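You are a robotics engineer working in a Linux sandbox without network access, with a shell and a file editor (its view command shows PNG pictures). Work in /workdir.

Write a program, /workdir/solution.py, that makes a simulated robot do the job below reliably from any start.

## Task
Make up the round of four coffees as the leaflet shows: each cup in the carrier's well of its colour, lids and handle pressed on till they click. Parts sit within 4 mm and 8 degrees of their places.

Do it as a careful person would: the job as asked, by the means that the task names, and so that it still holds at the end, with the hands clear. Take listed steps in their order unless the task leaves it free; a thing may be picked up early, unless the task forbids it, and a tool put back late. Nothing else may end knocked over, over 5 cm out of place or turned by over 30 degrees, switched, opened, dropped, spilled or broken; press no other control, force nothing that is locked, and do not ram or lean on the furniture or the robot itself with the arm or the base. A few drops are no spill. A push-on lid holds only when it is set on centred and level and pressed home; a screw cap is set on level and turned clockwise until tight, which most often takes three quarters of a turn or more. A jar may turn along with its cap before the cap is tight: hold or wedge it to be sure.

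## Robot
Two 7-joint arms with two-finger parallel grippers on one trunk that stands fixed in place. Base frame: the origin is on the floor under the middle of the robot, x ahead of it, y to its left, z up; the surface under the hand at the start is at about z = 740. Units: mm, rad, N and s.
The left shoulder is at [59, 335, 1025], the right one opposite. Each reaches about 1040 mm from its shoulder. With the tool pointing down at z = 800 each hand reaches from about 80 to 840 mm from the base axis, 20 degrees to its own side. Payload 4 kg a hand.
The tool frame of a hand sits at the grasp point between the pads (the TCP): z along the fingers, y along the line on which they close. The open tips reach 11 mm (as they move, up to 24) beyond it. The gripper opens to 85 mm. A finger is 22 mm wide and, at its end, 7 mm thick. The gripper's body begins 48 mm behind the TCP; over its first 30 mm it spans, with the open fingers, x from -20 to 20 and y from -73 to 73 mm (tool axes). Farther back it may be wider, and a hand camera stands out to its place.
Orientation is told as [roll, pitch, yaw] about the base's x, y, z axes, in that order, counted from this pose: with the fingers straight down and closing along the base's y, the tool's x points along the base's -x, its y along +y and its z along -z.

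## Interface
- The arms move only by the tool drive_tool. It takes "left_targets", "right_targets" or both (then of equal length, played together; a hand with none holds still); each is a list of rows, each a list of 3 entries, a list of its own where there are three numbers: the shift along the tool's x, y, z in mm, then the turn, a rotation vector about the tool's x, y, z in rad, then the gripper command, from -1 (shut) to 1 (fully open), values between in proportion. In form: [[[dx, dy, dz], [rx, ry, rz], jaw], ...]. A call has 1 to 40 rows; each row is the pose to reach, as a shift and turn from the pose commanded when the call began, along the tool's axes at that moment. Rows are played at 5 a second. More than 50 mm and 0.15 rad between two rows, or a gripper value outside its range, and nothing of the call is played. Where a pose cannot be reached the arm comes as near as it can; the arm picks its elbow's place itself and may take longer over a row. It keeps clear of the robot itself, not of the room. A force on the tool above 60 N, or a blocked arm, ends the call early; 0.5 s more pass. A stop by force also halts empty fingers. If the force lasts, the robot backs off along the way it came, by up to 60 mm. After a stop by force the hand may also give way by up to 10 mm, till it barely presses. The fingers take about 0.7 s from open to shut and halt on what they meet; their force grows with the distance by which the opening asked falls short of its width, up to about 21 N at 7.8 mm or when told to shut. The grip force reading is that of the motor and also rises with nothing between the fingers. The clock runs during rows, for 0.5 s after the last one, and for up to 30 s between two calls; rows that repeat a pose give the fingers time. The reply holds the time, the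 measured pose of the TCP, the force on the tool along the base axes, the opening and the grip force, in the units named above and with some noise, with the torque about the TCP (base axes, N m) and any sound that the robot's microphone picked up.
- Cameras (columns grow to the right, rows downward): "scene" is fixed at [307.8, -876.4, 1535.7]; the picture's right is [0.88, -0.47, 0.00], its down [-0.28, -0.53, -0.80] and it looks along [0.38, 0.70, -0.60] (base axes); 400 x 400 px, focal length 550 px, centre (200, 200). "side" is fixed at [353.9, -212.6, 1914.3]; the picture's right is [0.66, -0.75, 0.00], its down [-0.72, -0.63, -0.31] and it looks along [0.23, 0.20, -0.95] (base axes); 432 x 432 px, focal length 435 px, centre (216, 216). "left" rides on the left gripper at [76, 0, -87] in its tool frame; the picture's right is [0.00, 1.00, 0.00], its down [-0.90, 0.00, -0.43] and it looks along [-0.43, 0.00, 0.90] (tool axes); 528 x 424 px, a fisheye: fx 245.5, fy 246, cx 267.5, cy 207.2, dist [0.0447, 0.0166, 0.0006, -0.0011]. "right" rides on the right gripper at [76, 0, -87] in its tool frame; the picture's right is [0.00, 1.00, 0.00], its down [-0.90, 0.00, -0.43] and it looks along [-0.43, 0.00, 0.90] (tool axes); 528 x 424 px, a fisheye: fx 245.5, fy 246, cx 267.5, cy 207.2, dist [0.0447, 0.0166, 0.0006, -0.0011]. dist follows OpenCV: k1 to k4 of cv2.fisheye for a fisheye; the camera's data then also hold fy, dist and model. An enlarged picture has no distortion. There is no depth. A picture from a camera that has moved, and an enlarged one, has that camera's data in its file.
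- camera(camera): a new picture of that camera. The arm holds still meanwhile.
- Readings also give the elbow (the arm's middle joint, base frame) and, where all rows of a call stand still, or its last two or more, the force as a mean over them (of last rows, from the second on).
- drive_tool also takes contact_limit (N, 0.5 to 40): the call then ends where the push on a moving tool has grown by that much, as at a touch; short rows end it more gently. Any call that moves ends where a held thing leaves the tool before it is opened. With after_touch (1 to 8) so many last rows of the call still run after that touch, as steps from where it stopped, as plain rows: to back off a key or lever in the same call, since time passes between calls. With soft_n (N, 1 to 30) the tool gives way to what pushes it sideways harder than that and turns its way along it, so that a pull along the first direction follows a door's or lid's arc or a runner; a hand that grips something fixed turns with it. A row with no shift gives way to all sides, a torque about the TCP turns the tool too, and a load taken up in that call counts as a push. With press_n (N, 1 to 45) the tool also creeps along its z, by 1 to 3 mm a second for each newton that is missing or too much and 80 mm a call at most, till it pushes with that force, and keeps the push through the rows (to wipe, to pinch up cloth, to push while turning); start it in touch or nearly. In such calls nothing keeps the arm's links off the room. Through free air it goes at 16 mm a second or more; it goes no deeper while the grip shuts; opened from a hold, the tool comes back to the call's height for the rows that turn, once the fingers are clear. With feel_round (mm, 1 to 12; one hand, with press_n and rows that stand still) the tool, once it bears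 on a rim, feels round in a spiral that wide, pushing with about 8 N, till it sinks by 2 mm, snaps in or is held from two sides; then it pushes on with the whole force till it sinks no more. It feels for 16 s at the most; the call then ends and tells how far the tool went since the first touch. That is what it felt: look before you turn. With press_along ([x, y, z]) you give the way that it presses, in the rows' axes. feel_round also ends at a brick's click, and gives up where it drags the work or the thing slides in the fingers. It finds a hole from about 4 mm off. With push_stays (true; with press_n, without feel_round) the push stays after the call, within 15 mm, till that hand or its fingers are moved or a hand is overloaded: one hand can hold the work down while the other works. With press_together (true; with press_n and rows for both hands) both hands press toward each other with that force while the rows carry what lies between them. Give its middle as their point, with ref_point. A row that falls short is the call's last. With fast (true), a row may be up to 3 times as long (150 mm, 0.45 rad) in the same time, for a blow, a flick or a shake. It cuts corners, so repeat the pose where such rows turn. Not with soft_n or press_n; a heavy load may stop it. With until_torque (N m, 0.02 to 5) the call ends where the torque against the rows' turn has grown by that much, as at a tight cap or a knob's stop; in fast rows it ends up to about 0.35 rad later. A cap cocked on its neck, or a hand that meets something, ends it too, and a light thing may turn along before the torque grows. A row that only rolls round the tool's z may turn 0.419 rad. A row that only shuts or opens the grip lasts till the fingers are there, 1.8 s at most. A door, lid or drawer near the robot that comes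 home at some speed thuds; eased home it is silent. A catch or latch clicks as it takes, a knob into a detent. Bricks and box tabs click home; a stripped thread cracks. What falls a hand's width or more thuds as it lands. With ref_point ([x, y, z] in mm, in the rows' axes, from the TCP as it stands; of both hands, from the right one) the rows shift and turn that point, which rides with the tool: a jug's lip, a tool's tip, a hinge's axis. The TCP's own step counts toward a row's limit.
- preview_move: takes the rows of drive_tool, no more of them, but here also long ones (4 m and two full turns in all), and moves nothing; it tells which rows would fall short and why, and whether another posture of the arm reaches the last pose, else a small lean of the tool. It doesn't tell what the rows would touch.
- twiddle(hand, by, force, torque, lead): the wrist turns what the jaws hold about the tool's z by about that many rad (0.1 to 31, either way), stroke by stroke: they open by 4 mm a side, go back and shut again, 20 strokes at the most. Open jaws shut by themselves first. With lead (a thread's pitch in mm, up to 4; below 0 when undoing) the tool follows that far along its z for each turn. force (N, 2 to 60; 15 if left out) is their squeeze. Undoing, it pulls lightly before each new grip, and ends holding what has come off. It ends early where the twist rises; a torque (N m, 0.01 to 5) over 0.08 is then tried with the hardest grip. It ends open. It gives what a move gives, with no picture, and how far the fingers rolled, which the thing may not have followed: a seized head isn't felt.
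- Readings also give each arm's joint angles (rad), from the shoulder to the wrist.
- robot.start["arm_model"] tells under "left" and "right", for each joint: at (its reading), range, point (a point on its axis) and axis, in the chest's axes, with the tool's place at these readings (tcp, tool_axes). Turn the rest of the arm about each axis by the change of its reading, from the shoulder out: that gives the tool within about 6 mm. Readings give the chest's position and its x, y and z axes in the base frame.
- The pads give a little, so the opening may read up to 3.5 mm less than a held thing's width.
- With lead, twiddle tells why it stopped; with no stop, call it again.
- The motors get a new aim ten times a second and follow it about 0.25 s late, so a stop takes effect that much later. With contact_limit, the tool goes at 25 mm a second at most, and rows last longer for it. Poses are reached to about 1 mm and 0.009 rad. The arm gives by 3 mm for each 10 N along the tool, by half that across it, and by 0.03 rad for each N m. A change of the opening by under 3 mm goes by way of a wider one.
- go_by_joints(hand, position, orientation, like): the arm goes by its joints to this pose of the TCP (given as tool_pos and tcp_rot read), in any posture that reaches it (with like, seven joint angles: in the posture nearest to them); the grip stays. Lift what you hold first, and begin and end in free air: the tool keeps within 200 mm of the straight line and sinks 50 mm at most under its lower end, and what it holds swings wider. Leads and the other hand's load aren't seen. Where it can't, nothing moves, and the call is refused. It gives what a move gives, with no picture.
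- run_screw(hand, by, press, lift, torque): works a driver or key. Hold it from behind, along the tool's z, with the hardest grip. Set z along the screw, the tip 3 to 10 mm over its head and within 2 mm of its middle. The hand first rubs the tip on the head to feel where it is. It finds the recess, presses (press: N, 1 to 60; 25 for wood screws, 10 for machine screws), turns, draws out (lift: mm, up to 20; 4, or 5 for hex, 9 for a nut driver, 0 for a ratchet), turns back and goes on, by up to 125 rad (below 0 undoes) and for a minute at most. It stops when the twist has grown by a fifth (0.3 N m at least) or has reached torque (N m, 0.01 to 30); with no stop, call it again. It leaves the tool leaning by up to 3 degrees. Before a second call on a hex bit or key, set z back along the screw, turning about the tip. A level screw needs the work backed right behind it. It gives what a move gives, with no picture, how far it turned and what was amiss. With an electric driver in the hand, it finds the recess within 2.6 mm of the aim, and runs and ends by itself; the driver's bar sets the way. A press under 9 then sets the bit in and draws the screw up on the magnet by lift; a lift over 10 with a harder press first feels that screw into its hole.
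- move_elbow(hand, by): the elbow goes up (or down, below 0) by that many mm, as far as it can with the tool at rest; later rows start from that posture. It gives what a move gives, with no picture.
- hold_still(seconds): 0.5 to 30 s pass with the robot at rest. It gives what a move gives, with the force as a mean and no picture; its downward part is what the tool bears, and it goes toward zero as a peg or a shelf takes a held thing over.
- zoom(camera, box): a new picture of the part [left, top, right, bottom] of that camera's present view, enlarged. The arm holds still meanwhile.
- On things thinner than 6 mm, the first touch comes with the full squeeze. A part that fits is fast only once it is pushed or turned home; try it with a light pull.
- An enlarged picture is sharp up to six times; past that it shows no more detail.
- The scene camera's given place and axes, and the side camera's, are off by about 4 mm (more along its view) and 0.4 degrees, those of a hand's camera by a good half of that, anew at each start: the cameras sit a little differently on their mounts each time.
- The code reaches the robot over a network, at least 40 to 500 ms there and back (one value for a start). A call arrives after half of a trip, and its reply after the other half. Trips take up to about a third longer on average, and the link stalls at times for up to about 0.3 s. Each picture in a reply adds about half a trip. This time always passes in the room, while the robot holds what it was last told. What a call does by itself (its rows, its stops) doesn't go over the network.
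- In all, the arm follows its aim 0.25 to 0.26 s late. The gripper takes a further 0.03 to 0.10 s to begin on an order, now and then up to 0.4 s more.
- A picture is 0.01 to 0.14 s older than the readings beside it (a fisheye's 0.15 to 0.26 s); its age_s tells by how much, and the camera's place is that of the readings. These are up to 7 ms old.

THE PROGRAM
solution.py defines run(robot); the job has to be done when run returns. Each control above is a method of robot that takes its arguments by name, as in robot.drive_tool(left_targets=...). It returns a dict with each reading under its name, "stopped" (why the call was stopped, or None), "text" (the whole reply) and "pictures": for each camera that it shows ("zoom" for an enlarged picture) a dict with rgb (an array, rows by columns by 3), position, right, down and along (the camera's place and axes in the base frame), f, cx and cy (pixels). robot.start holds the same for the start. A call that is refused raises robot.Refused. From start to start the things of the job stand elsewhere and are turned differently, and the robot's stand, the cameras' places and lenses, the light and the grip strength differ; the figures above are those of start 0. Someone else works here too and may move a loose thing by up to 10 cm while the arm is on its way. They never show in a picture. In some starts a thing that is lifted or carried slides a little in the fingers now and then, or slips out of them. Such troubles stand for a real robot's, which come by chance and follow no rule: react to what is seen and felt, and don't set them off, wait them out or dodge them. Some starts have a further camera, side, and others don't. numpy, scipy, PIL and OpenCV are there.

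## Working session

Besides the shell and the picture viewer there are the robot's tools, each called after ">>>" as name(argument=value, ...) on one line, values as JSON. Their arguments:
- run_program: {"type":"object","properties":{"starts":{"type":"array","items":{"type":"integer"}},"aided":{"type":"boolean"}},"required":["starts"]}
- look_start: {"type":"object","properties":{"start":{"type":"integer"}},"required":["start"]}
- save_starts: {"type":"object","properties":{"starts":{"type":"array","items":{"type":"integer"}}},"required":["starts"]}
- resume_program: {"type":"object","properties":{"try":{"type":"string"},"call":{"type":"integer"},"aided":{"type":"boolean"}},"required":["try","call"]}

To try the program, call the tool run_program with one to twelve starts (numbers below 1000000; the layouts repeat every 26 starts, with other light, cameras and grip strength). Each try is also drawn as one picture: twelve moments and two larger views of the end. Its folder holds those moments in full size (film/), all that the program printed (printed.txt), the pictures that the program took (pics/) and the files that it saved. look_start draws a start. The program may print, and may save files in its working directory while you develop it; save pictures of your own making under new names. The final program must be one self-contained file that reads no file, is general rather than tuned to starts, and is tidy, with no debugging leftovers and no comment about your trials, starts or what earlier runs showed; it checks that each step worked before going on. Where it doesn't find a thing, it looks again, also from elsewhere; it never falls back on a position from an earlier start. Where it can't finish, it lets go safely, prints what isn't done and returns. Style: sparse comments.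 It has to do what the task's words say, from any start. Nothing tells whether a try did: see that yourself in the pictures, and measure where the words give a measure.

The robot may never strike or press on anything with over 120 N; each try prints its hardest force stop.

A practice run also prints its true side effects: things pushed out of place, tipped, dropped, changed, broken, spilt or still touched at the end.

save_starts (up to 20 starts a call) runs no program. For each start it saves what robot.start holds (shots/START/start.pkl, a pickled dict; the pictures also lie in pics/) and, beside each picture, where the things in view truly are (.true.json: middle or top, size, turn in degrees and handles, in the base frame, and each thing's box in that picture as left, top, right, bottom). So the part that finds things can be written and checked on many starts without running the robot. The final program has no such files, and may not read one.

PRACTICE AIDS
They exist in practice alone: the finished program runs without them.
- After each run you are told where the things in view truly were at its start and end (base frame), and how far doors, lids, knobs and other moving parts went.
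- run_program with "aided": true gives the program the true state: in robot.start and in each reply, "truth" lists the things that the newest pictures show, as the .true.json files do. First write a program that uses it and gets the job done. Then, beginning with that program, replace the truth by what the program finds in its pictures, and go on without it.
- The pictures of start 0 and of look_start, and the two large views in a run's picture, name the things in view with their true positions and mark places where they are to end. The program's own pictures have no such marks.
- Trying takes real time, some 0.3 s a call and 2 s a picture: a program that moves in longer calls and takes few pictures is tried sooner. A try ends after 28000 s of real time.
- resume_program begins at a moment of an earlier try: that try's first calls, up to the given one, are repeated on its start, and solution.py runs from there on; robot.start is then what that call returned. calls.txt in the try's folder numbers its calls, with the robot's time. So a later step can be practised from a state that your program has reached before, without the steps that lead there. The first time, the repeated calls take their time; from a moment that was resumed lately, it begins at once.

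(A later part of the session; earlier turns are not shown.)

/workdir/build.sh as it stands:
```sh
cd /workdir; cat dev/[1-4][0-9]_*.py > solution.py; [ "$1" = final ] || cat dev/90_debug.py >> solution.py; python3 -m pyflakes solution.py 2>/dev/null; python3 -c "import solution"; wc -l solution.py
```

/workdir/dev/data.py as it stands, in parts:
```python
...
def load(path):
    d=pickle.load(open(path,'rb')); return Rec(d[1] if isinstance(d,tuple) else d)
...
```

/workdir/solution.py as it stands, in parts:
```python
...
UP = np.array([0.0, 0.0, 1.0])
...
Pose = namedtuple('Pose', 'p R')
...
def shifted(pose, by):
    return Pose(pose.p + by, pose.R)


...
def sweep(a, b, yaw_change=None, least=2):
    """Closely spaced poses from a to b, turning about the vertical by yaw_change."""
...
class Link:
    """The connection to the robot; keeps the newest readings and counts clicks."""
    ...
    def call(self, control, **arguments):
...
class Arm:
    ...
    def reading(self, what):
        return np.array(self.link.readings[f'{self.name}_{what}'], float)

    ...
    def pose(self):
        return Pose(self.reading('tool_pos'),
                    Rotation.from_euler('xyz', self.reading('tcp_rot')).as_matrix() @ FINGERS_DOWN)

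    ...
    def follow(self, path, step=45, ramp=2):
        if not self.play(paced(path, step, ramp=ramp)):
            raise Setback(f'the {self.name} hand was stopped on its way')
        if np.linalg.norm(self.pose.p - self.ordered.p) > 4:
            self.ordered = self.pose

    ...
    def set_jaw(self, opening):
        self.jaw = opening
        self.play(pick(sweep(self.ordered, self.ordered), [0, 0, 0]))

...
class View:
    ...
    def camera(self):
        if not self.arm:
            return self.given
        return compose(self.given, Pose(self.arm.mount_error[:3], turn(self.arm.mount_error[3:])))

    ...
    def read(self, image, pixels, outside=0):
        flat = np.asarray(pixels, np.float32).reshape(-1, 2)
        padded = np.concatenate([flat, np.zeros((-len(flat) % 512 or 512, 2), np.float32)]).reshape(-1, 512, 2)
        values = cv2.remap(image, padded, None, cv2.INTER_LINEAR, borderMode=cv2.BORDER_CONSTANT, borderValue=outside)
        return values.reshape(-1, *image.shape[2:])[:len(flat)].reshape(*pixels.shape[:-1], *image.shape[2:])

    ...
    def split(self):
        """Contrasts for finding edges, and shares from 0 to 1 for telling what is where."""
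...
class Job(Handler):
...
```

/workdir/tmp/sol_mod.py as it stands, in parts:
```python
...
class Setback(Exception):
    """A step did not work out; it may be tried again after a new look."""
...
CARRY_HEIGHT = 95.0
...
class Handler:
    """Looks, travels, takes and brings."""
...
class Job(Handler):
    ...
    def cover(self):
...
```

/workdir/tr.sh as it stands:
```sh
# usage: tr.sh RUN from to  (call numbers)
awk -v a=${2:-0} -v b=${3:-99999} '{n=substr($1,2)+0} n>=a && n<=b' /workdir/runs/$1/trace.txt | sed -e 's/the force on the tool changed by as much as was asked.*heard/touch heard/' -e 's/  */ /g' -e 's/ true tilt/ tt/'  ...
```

```bash
cd /workdir && ls runs | tail -9 | tr '\n' ' '; wc -l solution.py; W=175 sh tr.sh 028_start6 | grep -m1 -B10 -A12 SETBACK | grep -v seated; echo ....; W=175 sh tr.sh 028_start6 | awk '/== cover/{n++} n>=5' | grep -vE 'seated|stayed| at ' | head -75
```

```text
027_start30 028_start2 028_start30 028_start31 028_start38 028_start39 028_start40 028_start41 028_start6 1568 solution.py
[190 257s] at left (470 540 1080) yaw (-157) tilt (0) j (-0.3 0.4 0.3 1.3 -0.1 1.5 0.2)
[192 260s] at right (927 -266 854) yaw (-146) tilt (43) j (-0.3 1.3 -0.8 0.7 0.4 0.7 0.6)
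[194 262s] pic 37 right
[194 262s] measure True sup 1.00/71 lid (934.0 -260.8 748.0) tilt 0.0 ERR (0.0 0.2 0.0) tt 0 yaw -168.0
[198 268s] pic 38 right
[198 268s] measure True sup 0.99/89 lid (933.7 -260.8 748.0) tilt 0.0 ERR (-0.3 0.2 0.0) tt 0 yaw -168.0
[201 273s] jaw 0 -> 56.6 grip 30.0 (925.3 -266.9 762.7) F (0.5 0.1 0.1)
[204 277s] pic 39 right
[204 277s] hold sup 1.00/68 (-7.7 -0.6 23.3) open 56.6 lid (934.2 -258.9 842.8) tilt 0.0 ERR (-0.8 0.1 0.8) tt 0 yaw -168.0
[206 281s]  row 12 (right hand): the held thing left the tool; the commanded pose is now the measured one  (715.3 -113.2 856.3) F (-0.4 1.5 -0.7) open 0.0
[206 281s] SETBACK the right hand was stopped on its way
[208 283s] jaw 20.0 -> 19.9 grip 0.1 (716.5 -116.5 856.0) F (0.2 0.1 -0.8)
[209 284s] == cover cpu 26
[211 288s] at right (672 -205 850) yaw (-124) tilt (0) j (-0.0 1.0 -0.6 1.0 0.5 1.2 0.5)
[213 289s] pic 40 right
[213 289s] measure True sup 0.98/106 lid (672.5 -206.1 748.0) tilt 0.0 ERR (-0.5 0.9 0.0) tt 0 yaw -9.0
[213 289s] measure True sup 0.84/87 lid (499.7 -37.2 748.0) tilt 0.0 ERR (0.7 -1.2 0.0) tt 0 yaw -73.0
[213 289s] measure False sup 0.00/84 lid (716.5 -116.5 748.0) tilt 0.0 ERR (43.5 90.5 0.0)!! tt 0 yaw -9.0
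[213 289s] measure False sup 0.00/84 lid (716.5 -116.5 748.0) tilt 0.0 ERR (43.5 90.5 0.0)!! tt 0 yaw -9.0
[213 289s] measure False sup 0.11/79 lid (684.5 -256.5 748.0) tilt 0.0 ERR (-3.5 36.5 0.0)!! tt 180 yaw 72.0
[213 289s] measure False sup 0.19/42 lid (584.5 -216.5 748.0) tilt 0.0 ERR (-88.5 -9.5 0.0)!! tt 0 yaw -9.0
[213 289s] measure False sup 0.06/90 lid (688.5 -84.5 748.0) tilt 0.0 ERR (15.5 122.5 0.0)!! tt 0 yaw -9.0
[213 289s] measure False sup 0.08/64 lid (716.5 -84.5 748.0) tilt 0.0 ERR (43.5 122.5 0.0)!! tt 0 yaw -9.0
....
[313 416s] == cover cpu 34
[318 421s] pic 55 right
[318 421s] measure False sup 0.38/51 lid (570.0 -220.0 748.0) tilt 0.0 ERR (-118.0 73.0 0.0)!! tt 180 yaw 72.0
[318 421s] measure True sup 0.52/103 lid (688.1 -296.5 748.0) tilt 0.0 ERR (0.1 -3.5 0.0)!! tt 180 yaw 72.0
[318 421s] find lid True (688.1 -296.5 740.0)
[322 424s] pic 56 right
[322 424s] measure True sup 0.56/86 lid (688.4 -293.5 748.0) tilt 0.0 ERR (0.4 -0.5 0.0) tt 180 yaw 72.0
[322 424s] measure True sup 0.61/163 handle (551.1 -183.4 748.0) tilt 90.0 ERR (0.1 0.6 0.0) tt 90 yaw 13.0
[326 431s] pic 57 right
[326 431s] measure True sup 0.45/101 lid (687.3 -292.5 753.8) tilt 0.0 ERR (-0.7 0.5 5.8) tt 180 yaw 72.0
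[332 437s] jaw 0 -> 56.9 grip 29.2 (685.8 -294.0 768.4) F (0.2 0.3 0.7)
[335 442s] pic 58 right
[335 442s] hold sup 0.65/81 (-4.5 -1.2 22.3) open 56.9 lid (686.3 -291.1 844.1) tilt 0.0 ERR (-0.7 0.9 5.1) tt 180 yaw 73.0
[339 447s] pic 59 right
[339 447s] hold sup 0.32/0 (-4.5 -1.2 22.3) open 56.9 lid (680.7 10.7 843.0) tilt 0.4 ERR (-0.3 0.7 6.0) tt 179 yaw 83.0
[339 447s] measure True sup 0.58/222 carrier (664.6 9.7 755.5) tilt 0.0 yaw -89.5 ERR (-0.4 -0.3 0.5) tt 0 yaw -90.0
[345 456s] pic 60 right
[345 456s] hold sup 0.60/81 (-6.4 -0.5 24.1) open 56.9 lid (710.4 54.4 815.1) tilt 0.4 ERR (-0.6 -0.6 3.1) tt 179 yaw 83.0
[349 461s]  row 3 (right hand): touch  (710.3 55.6 829.6) F (0.2 -0.2 0.4) open 56.9
[354 466s]  row 3 (right hand): touch  (709.9 54.5 829.7) F (0.7 -0.7 0.8) open 56.9
[359 470s]  row 4 (right hand): touch  (711.6 58.0 829.7) F (0.1 -0.4 0.2) open 56.9
[365 476s]  row 3 (right hand): touch  (711.9 55.7 829.5) F (0.5 -0.5 1.1) open 56.9
[372 482s]  row 3 (right hand): touch  (709.6 57.5 829.5) F (0.5 0.1 0.9) open 56.9
[373 483s] SETBACK the lid did not go into its place
[375 486s] == cover cpu 38
[379 489s] pic 61 right
[379 489s] hold sup 0.29/0 (-6.4 -0.5 24.1) open 56.9 lid (676.6 11.5 844.2) tilt 0.1 ERR (-0.4 -0.5 3.2) tt 180 yaw 83.0
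[379 489s] measure True sup 0.59/223 carrier (664.5 9.8 755.5) tilt 0.0 yaw -89.5 ERR (-0.5 -0.2 0.5) tt 0 yaw -90.0
[385 496s] pic 62 right
[385 496s] hold sup 0.58/0 (-6.4 -0.5 24.1) open 56.9 lid (710.2 56.4 817.6) tilt 0.2 ERR (-0.8 -0.6 2.6) tt 180 yaw 83.0
[387 500s]  row 3 (right hand): touch  (711.0 56.7 829.8) F (-0.1 -0.3 0.9) open 56.9
[394 506s]  row 2 (right hand): touch  (710.0 55.6 829.8) F (-0.6 -0.3 0.9) open 56.9
[397 509s]  row 3 (right hand): touch  (712.9 57.7 829.5) F (-0.7 -0.5 0.2) open 56.9
[400 512s]  row 3 (right hand): touch  (711.4 55.6 829.8) F (-0.8 -0.5 0.1) open 56.9
[406 518s]  row 3 (right hand): touch  (709.4 57.4 829.8) F (0.1 -0.4 1.1) open 56.9
[407 519s] SETBACK the lid did not go into its place
[409 522s] == cover cpu 42
[413 524s] pic 63 right
[413 524s] hold sup 0.31/0 (-6.4 -0.5 24.1) open 56.9 lid (679.0 11.2 842.2) tilt 0.3 ERR (-1.0 -0.8 3.2) tt 179 yaw 82.0
[413 524s] measure True sup 0.59/221 carrier (664.7 10.0 755.5) tilt 0.0 yaw -89.5 ERR (-0.3 -0.0 0.5) tt 0 yaw -90.0
[419 532s] pic 64 right
[419 532s] hold sup 0.58/0 (-6.4 -0.5 24.1) open 56.9 lid (711.3 56.0 817.9) tilt 0.4 ERR (-0.7 0.0 2.9) tt 180 yaw 82.0
[423 538s]  row 3 (right hand): touch  (710.7 57.0 829.7) F (-0.5 -0.9 0.0) open 56.9
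[430 544s]  row 3 (right hand): touch  (710.4 53.8 829.4) F (0.3 0.2 1.2) open 56.9
[433 547s]  row 2 (right hand): touch  (711.3 58.2 829.5) F (-0.2 -0.5 0.0) open 56.9
[440 553s]  row 3 (right hand): touch  (712.4 55.9 829.6) F (-0.2 -0.7 1.1) open 56.9
[447 560s]  row 2 (right hand): touch  (709.5 56.8 829.6) F (-0.3 0.3 0.6) open 56.9
[448 560s] SETBACK the lid did not go into its place
[450 563s] == put_back right cpu 46
[453 572s]  row 21 (right hand): touch  (687.5 -293.4 768.5) F (0.4 -0.5 0.7) open 56.9
[454 573s] jaw 70.0 -> 70.0 grip 0.0 (687.5 -293.3 768.4) F (0.3 0.0 0.7)
[455 575s] == cover cpu 46
[459 579s] pic 65 right
[459 579s] measure True sup 0.87/71 lid (688.8 -291.6 748.0) tilt 0.0 ERR (0.8 0.4 0.0) tt 180 yaw 83.0
[459 579s] find lid True (688.8 -291.6 740.0)
[463 583s] pic 66 right
[463 583s] measure True sup 0.52/87 lid (686.1 -292.5 748.0) tilt 0.0 ERR (-1.9 -0.5 0.0) tt 180 yaw 83.0
[467 590s] pic 67 right
[467 590s] measure False sup 0.48/100 lid (686.1 -292.5 748.0) tilt 0.0 ERR (-1.9 -0.5 0.0) tt 180 yaw 83.0
[467 590s] measure False sup 0.48/100 lid (686.1 -292.5 748.0) tilt 0.0 ERR (-1.9 -0.5 0.0) tt 180 yaw 83.0
[467 590s] measure False sup 0.48/100 lid (690.1 -288.5 748.0) tilt 0.0 ERR (2.1 3.5 0.0)!! tt 180 yaw 83.0
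[467 590s] measure False sup 0.21/45 lid (578.1 -220.5 748.0) tilt 0.0 ERR (-109.9 71.5 0.0)!! tt 180 yaw 83.0
[467 590s] measure False sup 0.21/47 lid (566.1 -204.5 748.0) tilt 0.0 ERR (-121.9 87.5 0.0)!! tt 180 yaw 83.0
[467 590s] measure False sup 0.47/101 lid (698.1 -304.5 748.0) tilt 0.0 ERR (10.1 -12.5 0.0)!! tt 180 yaw 83.0
[467 590s] find lid False 
[467 590s] SETBACK the lid is not where it was
[469 594s] == cover cpu 47
[473 597s] pic 68 right
[473 597s] measure True sup 0.87/71 lid (688.6 -292.3 748.0) tilt 0.0 ERR (0.6 -0.3 0.0) tt 180 yaw 83.0
[473 597s] find lid True (688.6 -292.3 740.0)
[477 601s] pic 69 right
[477 601s] measure True sup 0.50/86 lid (687.8 -292.3 748.0) tilt 0.0 ERR (-0.2 -0.3 0.0) tt 180 yaw 83.0
[481 608s] pic 70 right
[481 608s] measure False sup 0.34/100 lid (687.8 -292.3 748.0) tilt 0.0 ERR (-0.2 -0.3 0.0) tt 180 yaw 83.0
[481 608s] measure False sup 0.31/100 lid (687.8 -292.3 748.0) tilt 0.0 ERR (-0.2 -0.3 0.0) tt 180 yaw 83.0
```

```bash
cd /workdir && for r in 016_start6 017_start11 028_start31; do echo "-- $r"; W=170 sh tr.sh $r | grep -vE 'seated|stayed|measure|pic ' | grep -m1 -B4 'left the tool'; done
cat > tmp/exp_l.py <<'E'

def run(robot):
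    import pickle
    JAW, HEIGHT, STEP, GOAL, HAND = PARAMS
    robot.start.setdefault('arm_model', pickle.load(open('/workdir/shots/0/start.pkl', 'rb'))['arm_model'])
    link = Link(robot); arm = Arm(link, HAND)
    def show(tag):
        t = robot.camera(camera=HAND)['truth'] + robot.camera(camera='scene')['truth']
        c = {(tuple(o['centre']), o['tilt']) for o in t if 'lid' in o['name']}
        print(tag, arm.pose.p, 'open', arm.opening, arm.reading('grip_force'), sorted(c, key=lambda o: np.linalg.norm(o[0] - arm.pose.p))[:1 if arm.opening > JAW + 1 else 4])
    arm.set_jaw(JAW); show('grip')
    try:
        arm.follow(sweep(arm.ordered, shifted(arm.ordered, HEIGHT * UP)), 8, 3); show('up')
        arm.follow(sweep(arm.ordered, Pose(np.array([*GOAL, arm.ordered.p[2]]), arm.ordered.R)), STEP, 3)
    except Setback as e: print(e, arm.pose.p)
    link.call('hold_still', seconds=3); show('end')
E
cat > tmp/mk.sh <<'E'
# mk.sh file params
cd /workdir; cat dev/[1-3][0-9]_*.py > solution.py; grep -v '^def run' /dev/null; sed "s/= PARAMS/= $2/" $1 >> solution.py
E
sh tmp/mk.sh tmp/exp_l.py "53.5, 95, 30, (660, -60), 'right'"; grep -n '' runs/028_start6/calls.txt | sed -n '199,203p'
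```

```text
-- 016_start6
-- 017_start11
-- 028_start31
199:199 269.8 s drive_tool
200:200 270.6 s drive_tool
201:201 272.6 s drive_tool
202:202 276.0 s drive_tool
203:203 277.3 s hold_still
```

>>> resume_program(try="028_start6", call=200, aided=true)

```text
start 6: the program ran to its end; ended at 283 s after 10 calls; force stops 0; side effects: round lid3 is still touched; picture: runs/029_start6/film.png
truly, at the start (base frame, mm): cup carrier middle [665.0, 10.0, 755.0], turned -90.0 degrees; red espresso cup middle [804.0, 66.0, 767.0], turned -132.0 degrees; green espresso cup middle [492.0, 121.0, 767.0], turned -56.0 degrees; blue espresso cup middle [545.0, 294.0, 767.0], turned 95.0 degrees; yellow espresso cup middle [646.0, 322.0, 785.0], turned 33.0 degrees; espresso lid middle [499.0, -36.0, 748.0], turned -73.0 degrees; espresso lid middle [509.0, -329.0, 748.0], turned 32.0 degrees; espresso lid middle [673.0, -207.0, 748.0], turned -9.0 degrees; espresso lid middle [934.0, -261.0, 748.0], turned -168.0 degrees; carrier handle middle [551.0, -184.0, 748.0], turned 13.0 degrees
truly, at the end (base frame, mm): cup carrier middle [665.0, 10.0, 755.0], turned -90.0 degrees; red espresso cup middle [711.0, 57.0, 774.0], turned -111.0 degrees; green espresso cup middle [710.0, -35.0, 774.0], turned -81.0 degrees; blue espresso cup middle [619.0, 55.0, 774.0], turned 70.0 degrees; yellow espresso cup middle [620.0, -36.0, 774.0], turned 1.0 degrees; espresso lid middle [499.0, -36.0, 748.0], turned -73.0 degrees; espresso lid middle [509.0, -329.0, 748.0], turned 32.0 degrees; espresso lid middle [673.0, -207.0, 748.0], turned -9.0 degrees; espresso lid middle [670.0, -54.0, 841.0], turned -168.0 degrees; carrier handle middle [551.0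, -184.0, 748.0], turned 13.0 degrees; leaflet middle [968.0, 19.0, 873.0], turned -89.0 degrees
grip [ 925.8 -264.6  764.4] open 56.5 9.0 [((934.0, -259.0, 748.0), 0)]
up [ 926.5 -262.9  859.5] open 56.5 8.5 [((934.0, -257.0, 843.0), 0)]
end [662.5 -59.  859.1] open 56.5 8.9 [((670.0, -54.0, 841.0), 2)]
```

```bash
cd /workdir && sh tmp/mk.sh tmp/exp_l.py "0, 95, 30, (660, -60), 'right'"; for r in 016_start6 017_start11 028_start31; do echo "-- $r"; grep -vE 'seated|stayed|measure|pic ' runs/$r/trace.txt | grep -m1 -B4 'left the tool' | sed 's/  */ /g' | cut -c1-190; done
```

```text
-- 016_start6
-- 017_start11
-- 028_start31
```

>>> resume_program(try="028_start6", call=200, aided=true)

```text
start 6: the program ran to its end; ended at 284 s after 10 calls; force stops 0; side effects: round lid3 is still touched; picture: runs/030_start6/film.png
truly, at the start (base frame, mm): cup carrier middle [665.0, 10.0, 755.0], turned -90.0 degrees; red espresso cup middle [804.0, 66.0, 767.0], turned -132.0 degrees; green espresso cup middle [492.0, 121.0, 767.0], turned -56.0 degrees; blue espresso cup middle [545.0, 294.0, 767.0], turned 95.0 degrees; yellow espresso cup middle [646.0, 322.0, 785.0], turned 33.0 degrees; espresso lid middle [499.0, -36.0, 748.0], turned -73.0 degrees; espresso lid middle [509.0, -329.0, 748.0], turned 32.0 degrees; espresso lid middle [673.0, -207.0, 748.0], turned -9.0 degrees; espresso lid middle [934.0, -261.0, 748.0], turned -168.0 degrees; carrier handle middle [551.0, -184.0, 748.0], turned 13.0 degrees
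truly, at the end (base frame, mm): cup carrier middle [665.0, 10.0, 755.0], turned -90.0 degrees; red espresso cup middle [711.0, 57.0, 774.0], turned -111.0 degrees; green espresso cup middle [710.0, -35.0, 774.0], turned -81.0 degrees; blue espresso cup middle [619.0, 55.0, 774.0], turned 70.0 degrees; yellow espresso cup middle [620.0, -36.0, 774.0], turned 1.0 degrees; espresso lid middle [499.0, -36.0, 748.0], turned -73.0 degrees; espresso lid middle [509.0, -329.0, 748.0], turned 32.0 degrees; espresso lid middle [673.0, -207.0, 748.0], turned -9.0 degrees; espresso lid middle [670.0, -53.0, 842.0], turned -167.0 degrees; carrier handle middle [551.0, -184.0, 748.0], turned 13.0 degrees; leaflet middle [968.0, 19.0, 873.0], turned -89.0 degrees
grip [ 926.  -264.7  764.4] open 56.5 29.8 [((934.0, -259.0, 748.0), 0)]
up [ 926.5 -263.1  858.7] open 56.5 29.5 [((934.0, -257.0, 842.0), 0)]
end [661.8 -58.9 858.3] open 56.5 29.3 [((670.0, -53.0, 842.0), 0)]
```

```bash
cd /workdir && cat > tmp/res_t.py <<'E'

# ---- practice only: go on from a logged state ----
def _restore(robot, name, i, active):
    l = pickle.load(open(f'/workdir/runs/{name}/log.pkl', 'rb'))[i]
    robot.start.setdefault('arm_model', pickle.load(open('/workdir/shots/0/start.pkl', 'rb'))['arm_model'])
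    job = Job(robot); sc = job.scene; sc.table = l['table']
    for t, p in zip(sc.things, l['poses']): t.pose = p and Pose(*p); t.sure = bool(p)
    sc.riders = [sc.things[k] for k in l['riders']]
    job.covered = [c for c in sc.cups if any(isinstance(r, Lid) and np.linalg.norm(r.pose.p - c.pose.p) < 12 for r in sc.riders)]
    for a in job.arms: a.mount_error, a.calibrated = l['arms'][a.name][0], True
    job.active = job.arms[active == 'right']
    return job
def _run(robot):
    BODY
E
cat > tmp/res.py <<'E'
# res.py 'body lines' : builds solution.py that goes on from a logged state
import sys,os
os.system('sh /workdir/build.sh >/dev/null')
t=open('/workdir/tmp/res_t.py').read().replace('    BODY\n',''.join('    '+l+'\n' for l in sys.argv[1].split('\n')))
open('/workdir/solution.py','a').write(t)
E
for r in 016_start6 017_start11 028_start31; do echo "-- $r"; grep -vE 'seated|stayed|measure [TF]|pic ' runs/$r/trace.txt | grep -m1 -B4 'left the tool' | sed -e 's/  */ /g' -e 's/; the commanded pose is now the measured one//' | cut -c1-170; done
python3 tmp/res.py "job = _restore(robot, '028_start6', 37, 'right')
job.cover()"
```

```text
-- 016_start6
[339 435s] == cover cpu 35
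[342 439s] at right (673 -207 850) yaw (-124) tilt (0) j (-0.1 1.0 -0.7 1.0 0.6 1.3 0.4)
[354 453s] jaw 0 -> 56.8 grip 30.0 (672.8 -206.2 760.1) F (0.1 0.0 -0.2)
[357 456s] hold sup 1.00/69 (0.0 -0.2 19.7) open 56.8 lid (672.1 -205.1 844.4) tilt 0.3 ERR (0.1 0.9 0.4) true tilt 0 yaw -9.0
[359 459s] drive_tool stopped: stopped in row 8 (right hand): the held thing left the tool heard: thud (632.9 -76.6 856.4) F (-1.2 1.0 0.2) open 0.0
-- 017_start11
[192 279s] at left (470 540 1080) yaw (-157) tilt (0) j (-0.3 0.4 0.3 1.3 -0.1 1.5 0.2)
[194 283s] at right (849 -367 849) yaw (180) tilt (17) j (-0.1 1.2 -0.2 0.5 0.2 1.1 -0.0)
[204 297s] jaw 0 -> 57.5 grip 30.8 (854.2 -370.6 763.7) F (0.5 -0.7 1.4)
[207 301s] hold sup 0.97/81 (-5.2 -0.4 22.6) open 57.5 lid (854.4 -369.6 843.8) tilt 0.1 ERR (0.4 0.4 -1.2) true tilt 3 yaw 126.0
[209 304s] drive_tool stopped: stopped in row 8 (right hand): the held thing left the tool heard: thud (768.4 -242.5 856.2) F (0.9 2.2 -0.1) open 0.0
-- 028_start31
[341 516s] jaw 70.0 -> 70.0 grip 0.0 (569.1 -151.4 807.0) F (-0.7 0.1 0.5)
[341 516s] == stand_handle cpu 48
[344 522s] at right (471 -333 855) yaw (68) tilt (32) j (-0.8 0.6 -0.5 2.0 -0.5 0.6 -1.2)
[352 534s] jaw 0 -> 15.7 grip 22.8 (471.3 -333.7 767.9) F (-1.1 0.1 0.7)
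[353 538s] drive_tool stopped: stopped in row 14 (right hand): the held thing left the tool heard: thud (472.0 -333.9 861.6) F (-0.3 0.0 -0.4) open 0.0
```

>>> resume_program(try="028_start6", call=190, aided=true)

```text
start 6: the program crashed; ended at 280 s after 17 calls; force stops 0; side effects: none; picture: runs/031_start6/film.png
truly, at the start (base frame, mm): cup carrier middle [665.0, 10.0, 755.0], turned -90.0 degrees; red espresso cup middle [804.0, 66.0, 767.0], turned -132.0 degrees; green espresso cup middle [492.0, 121.0, 767.0], turned -56.0 degrees; blue espresso cup middle [545.0, 294.0, 767.0], turned 95.0 degrees; yellow espresso cup middle [646.0, 322.0, 785.0], turned 33.0 degrees; espresso lid middle [499.0, -36.0, 748.0], turned -73.0 degrees; espresso lid middle [509.0, -329.0, 748.0], turned 32.0 degrees; espresso lid middle [673.0, -207.0, 748.0], turned -9.0 degrees; espresso lid middle [934.0, -261.0, 748.0], turned -168.0 degrees; carrier handle middle [551.0, -184.0, 748.0], turned 13.0 degrees
truly, at the end (base frame, mm): cup carrier middle [665.0, 10.0, 755.0], turned -90.0 degrees; red espresso cup middle [711.0, 57.0, 774.0], turned -111.0 degrees; green espresso cup middle [710.0, -35.0, 774.0], turned -81.0 degrees; blue espresso cup middle [619.0, 55.0, 774.0], turned 70.0 degrees; yellow espresso cup middle [620.0, -36.0, 774.0], turned 1.0 degrees; espresso lid middle [499.0, -36.0, 748.0], turned -73.0 degrees; espresso lid middle [509.0, -329.0, 748.0], turned 32.0 degrees; espresso lid middle [673.0, -207.0, 748.0], turned -9.0 degrees; espresso lid middle [674.0, -285.0, 748.0], turned 31.0 degrees; carrier handle middle [551.0, -184.0, 748.0], turned 13.0 degrees; leaflet middle [968.0, 19.0, 873.0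], turned -89.0 degrees
Traceback (most recent call last):
  File "solution.py", line 1562, in run
    _run(robot)
    ~~~~^^^^^^^
  File "solution.py", line 1583, in _run
    job.cover()
    ~~~~~~~~~^^
  File "solution.py", line 1537, in w
    r = g(self, *a, **k)
  File "solution.py", line 1401, in cover
    self.bring(arm, lambda: lid_seat([cup]), index)
    ~~~~~~~~~~^^^^^^^^^^^^^^^^^^^^^^^^^^^^^^^^^^^^^
  File "solution.py", line 1282, in bring
    self.travel(arm, shifted(above(), -thing.SIDESTEP * camera_side(tool().R)))
    ~~~~~~~~~~~^^^^^^^^^^^^^^^^^^^^^^^^^^^^^^^^^^^^^^^^^^^^^^^^^^^^^^^^^^^^^^^^
  File "solution.py", line 1537, in w
    r = g(self, *a, **k)
  File "solution.py", line 1133, in travel
    arm.follow(path, *((30, 3) if arm.load else (45, 2)))
    ~~~~~~~~~~^^^^^^^^^^^^^^^^^^^^^^^^^^^^^^^^^^^^^^^^^^^
  File "solution.py", line 232, in follow
    raise Setback(f'the {self.name} hand was stopped on its way')
<run_path>.Setback: the right hand was stopped on its way
```

```bash
cd /workdir && cat > tmp/ab.sh <<'E'
# ab.sh RUN PIC JAW HEIGHT STEP
python3 /workdir/tmp/res.py "job = _restore(robot, '$1', $2, 'right')
global CARRY_HEIGHT; CARRY_HEIGHT = $4
sj = Arm.set_jaw; Arm.set_jaw = lambda s, o: sj(s, o or $3)
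def stop(*a): raise Setback('arrived')
Handler.insert = stop
try: job.cover()
except Setback as e: print(e, job.active.pose.p, job.active.opening)
job.link.call('hold_still', seconds=3)
print([(o['centre'], o['tilt']) for o in robot.camera(camera='scene')['truth'] if 'lid' in o['name']])"
E
sh tmp/ab.sh 028_start6 37 53.5 95
```

```text
(no output)
```

>>> resume_program(try="028_start6", call=190, aided=true)

```text
start 6: the program ran to its end; ended at 291 s after 26 calls; force stops 0; side effects: round lid3 is still touched; picture: runs/032_start6/film.png
truly, at the start (base frame, mm): cup carrier middle [665.0, 10.0, 755.0], turned -90.0 degrees; red espresso cup middle [804.0, 66.0, 767.0], turned -132.0 degrees; green espresso cup middle [492.0, 121.0, 767.0], turned -56.0 degrees; blue espresso cup middle [545.0, 294.0, 767.0], turned 95.0 degrees; yellow espresso cup middle [646.0, 322.0, 785.0], turned 33.0 degrees; espresso lid middle [499.0, -36.0, 748.0], turned -73.0 degrees; espresso lid middle [509.0, -329.0, 748.0], turned 32.0 degrees; espresso lid middle [673.0, -207.0, 748.0], turned -9.0 degrees; espresso lid middle [934.0, -261.0, 748.0], turned -168.0 degrees; carrier handle middle [551.0, -184.0, 748.0], turned 13.0 degrees
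truly, at the end (base frame, mm): cup carrier middle [665.0, 10.0, 755.0], turned -90.0 degrees; red espresso cup middle [711.0, 57.0, 774.0], turned -111.0 degrees; green espresso cup middle [710.0, -35.0, 774.0], turned -81.0 degrees; blue espresso cup middle [619.0, 55.0, 774.0], turned 70.0 degrees; yellow espresso cup middle [620.0, -36.0, 774.0], turned 1.0 degrees; espresso lid middle [499.0, -36.0, 748.0], turned -73.0 degrees; espresso lid middle [509.0, -329.0, 748.0], turned 32.0 degrees; espresso lid middle [673.0, -207.0, 748.0], turned -9.0 degrees; espresso lid middle [711.0, 58.0, 817.0], turned -123.0 degrees; carrier handle middle [551.0, -184.0, 748.0], turned 13.0 degrees; leaflet middle [968.0, 19.0, 873.0], turned -89.0 degrees
arrived [708.5  46.9 831.1] 56.2
[([499.0, -36.0, 748.0], 0), ([509.0, -329.0, 748.0], 0), ([673.0, -207.0, 748.0], 0), ([711.0, 58.0, 817.0], 0)]
```

```bash
cd /workdir && grep -E '^\[(19[0-9]|200) ' runs/017_start11/trace.txt | grep -E 'pic|==' ; sh tmp/ab.sh 017_start11 37 0 95
```

```text
[190 273s]   pic 36 left
[190 273s] == cover cpu 21
[196 284s]   pic 37 right
[200 292s]   pic 38 right
```

>>> resume_program(try="017_start11", call=192, aided=true)

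```text
start 11: the program ran to its end; ended at 305 s after 21 calls; force stops 0; side effects: none; picture: runs/033_start11/film.png
truly, at the start (base frame, mm): cup carrier middle [605.0, 7.0, 755.0], turned -153.0 degrees; red espresso cup middle [640.0, 200.0, 785.0], turned 104.0 degrees; green espresso cup middle [713.0, 338.0, 785.0], turned -50.0 degrees; blue espresso cup middle [566.0, 403.0, 767.0], turned 131.0 degrees; yellow espresso cup middle [530.0, 259.0, 767.0], turned -127.0 degrees; espresso lid middle [688.0, -159.0, 748.0], turned -173.0 degrees; espresso lid middle [760.0, -243.0, 748.0], turned 98.0 degrees; espresso lid middle [620.0, -377.0, 748.0], turned 30.0 degrees; espresso lid middle [856.0, -371.0, 748.0], turned 125.0 degrees; carrier handle middle [491.0, -197.0, 748.0], turned 24.0 degrees
truly, at the end (base frame, mm): cup carrier middle [605.0, 7.0, 755.0], turned -153.0 degrees; red espresso cup middle [667.0, -14.0, 774.0], turned 86.0 degrees; green espresso cup middle [585.0, -55.0, 774.0], turned -96.0 degrees; blue espresso cup middle [625.0, 69.0, 774.0], turned 101.0 degrees; yellow espresso cup middle [543.0, 28.0, 774.0], turned -144.0 degrees; espresso lid middle [688.0, -159.0, 748.0], turned -173.0 degrees; espresso lid middle [760.0, -243.0, 748.0], turned 98.0 degrees; espresso lid middle [620.0, -377.0, 748.0], turned 30.0 degrees; espresso lid middle [838.0, -339.0, 748.0], turned 144.0 degrees; carrier handle middle [491.0, -197.0, 748.0], turned 24.0 degrees; leaflet middle [957.0, 43.0, 873.0], turned -93.0 degrees
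the right hand was stopped on its way [ 768.1 -251.7  858.8] 0.0
[([688.0, -159.0, 748.0], 0), ([760.0, -243.0, 748.0], 0), ([620.0, -377.0, 748.0], 0), ([838.0, -339.0, 748.0], 0)]
```

```bash
cd /workdir && sh tmp/ab.sh 017_start11 37 53.5 95
```

```text
(no output)
```

>>> resume_program(try="017_start11", call=192, aided=true)

```text
start 11: the program ran to its end; ended at 315 s after 29 calls; force stops 0; side effects: round lid3 is still touched; picture: runs/034_start11/film.png
truly, at the start (base frame, mm): cup carrier middle [605.0, 7.0, 755.0], turned -153.0 degrees; red espresso cup middle [640.0, 200.0, 785.0], turned 104.0 degrees; green espresso cup middle [713.0, 338.0, 785.0], turned -50.0 degrees; blue espresso cup middle [566.0, 403.0, 767.0], turned 131.0 degrees; yellow espresso cup middle [530.0, 259.0, 767.0], turned -127.0 degrees; espresso lid middle [688.0, -159.0, 748.0], turned -173.0 degrees; espresso lid middle [760.0, -243.0, 748.0], turned 98.0 degrees; espresso lid middle [620.0, -377.0, 748.0], turned 30.0 degrees; espresso lid middle [856.0, -371.0, 748.0], turned 125.0 degrees; carrier handle middle [491.0, -197.0, 748.0], turned 24.0 degrees
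truly, at the end (base frame, mm): cup carrier middle [605.0, 7.0, 755.0], turned -153.0 degrees; red espresso cup middle [667.0, -14.0, 774.0], turned 86.0 degrees; green espresso cup middle [585.0, -55.0, 774.0], turned -96.0 degrees; blue espresso cup middle [625.0, 69.0, 774.0], turned 101.0 degrees; yellow espresso cup middle [543.0, 28.0, 774.0], turned -144.0 degrees; espresso lid middle [688.0, -159.0, 748.0], turned -173.0 degrees; espresso lid middle [760.0, -243.0, 748.0], turned 98.0 degrees; espresso lid middle [620.0, -377.0, 748.0], turned 30.0 degrees; espresso lid middle [625.0, 68.0, 818.0], turned 159.0 degrees; carrier handle middle [491.0, -197.0, 748.0], turned 24.0 degrees; leaflet middle [957.0, 43.0, 873.0], turned -93.0 degrees
arrived [623.8  66.6 833.7] 57.8
[([688.0, -159.0, 748.0], 0), ([760.0, -243.0, 748.0], 0), ([620.0, -377.0, 748.0], 0), ([625.0, 68.0, 818.0], 0)]
```

```bash
cd /workdir && ls && ls dev tmp | head -120 && cat build.sh && wc -l dev/*.py
```

```text
build.sh
dev
mont.py
pics
runs
shots
solution.py
start0
tmp
tr.sh
trace.txt
dev:
10_core.py
20_view.py
22_things.py
24_fit.py
26_search.py
30_plan.py
40_job.py
90_debug.py
base.py
cam.py
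collect1.py
collect2.py
data.py
ed.py

tmp:
014_start12.png
014_start5.png
a.png
ab.sh
b.png
b.py
c.py
c1.py
c2.py
c3.py
c4.py
c5.py
cal.pkl
cups.py
ev.py
ev2.py
ev3.py
ev4.py
exp_l.py
exp_t.py
h.py
h2.py
k.py
mk.sh
mv.py
p.py
p2.py
res.py
res_t.py
s.py
s2.py
sl.py
sol_mod.py
st.py
t.py
t2.py
t3.py
v.py
cd /workdir; cat dev/[1-4][0-9]_*.py > solution.py; [ "$1" = final ] || cat dev/90_debug.py >> solution.py; python3 -m pyflakes solution.py 2>/dev/null; python3 -c "import solution"; wc -l solution.py
  266 dev/10_core.py
   98 dev/20_view.py
  257 dev/22_things.py
  108 dev/24_fit.py
  186 dev/26_search.py
  181 dev/30_plan.py
  392 dev/40_job.py
   80 dev/90_debug.py
   55 dev/base.py
   21 dev/cam.py
   31 dev/collect1.py
   27 dev/collect2.py
   66 dev/data.py
    6 dev/ed.py
 1774 total
```

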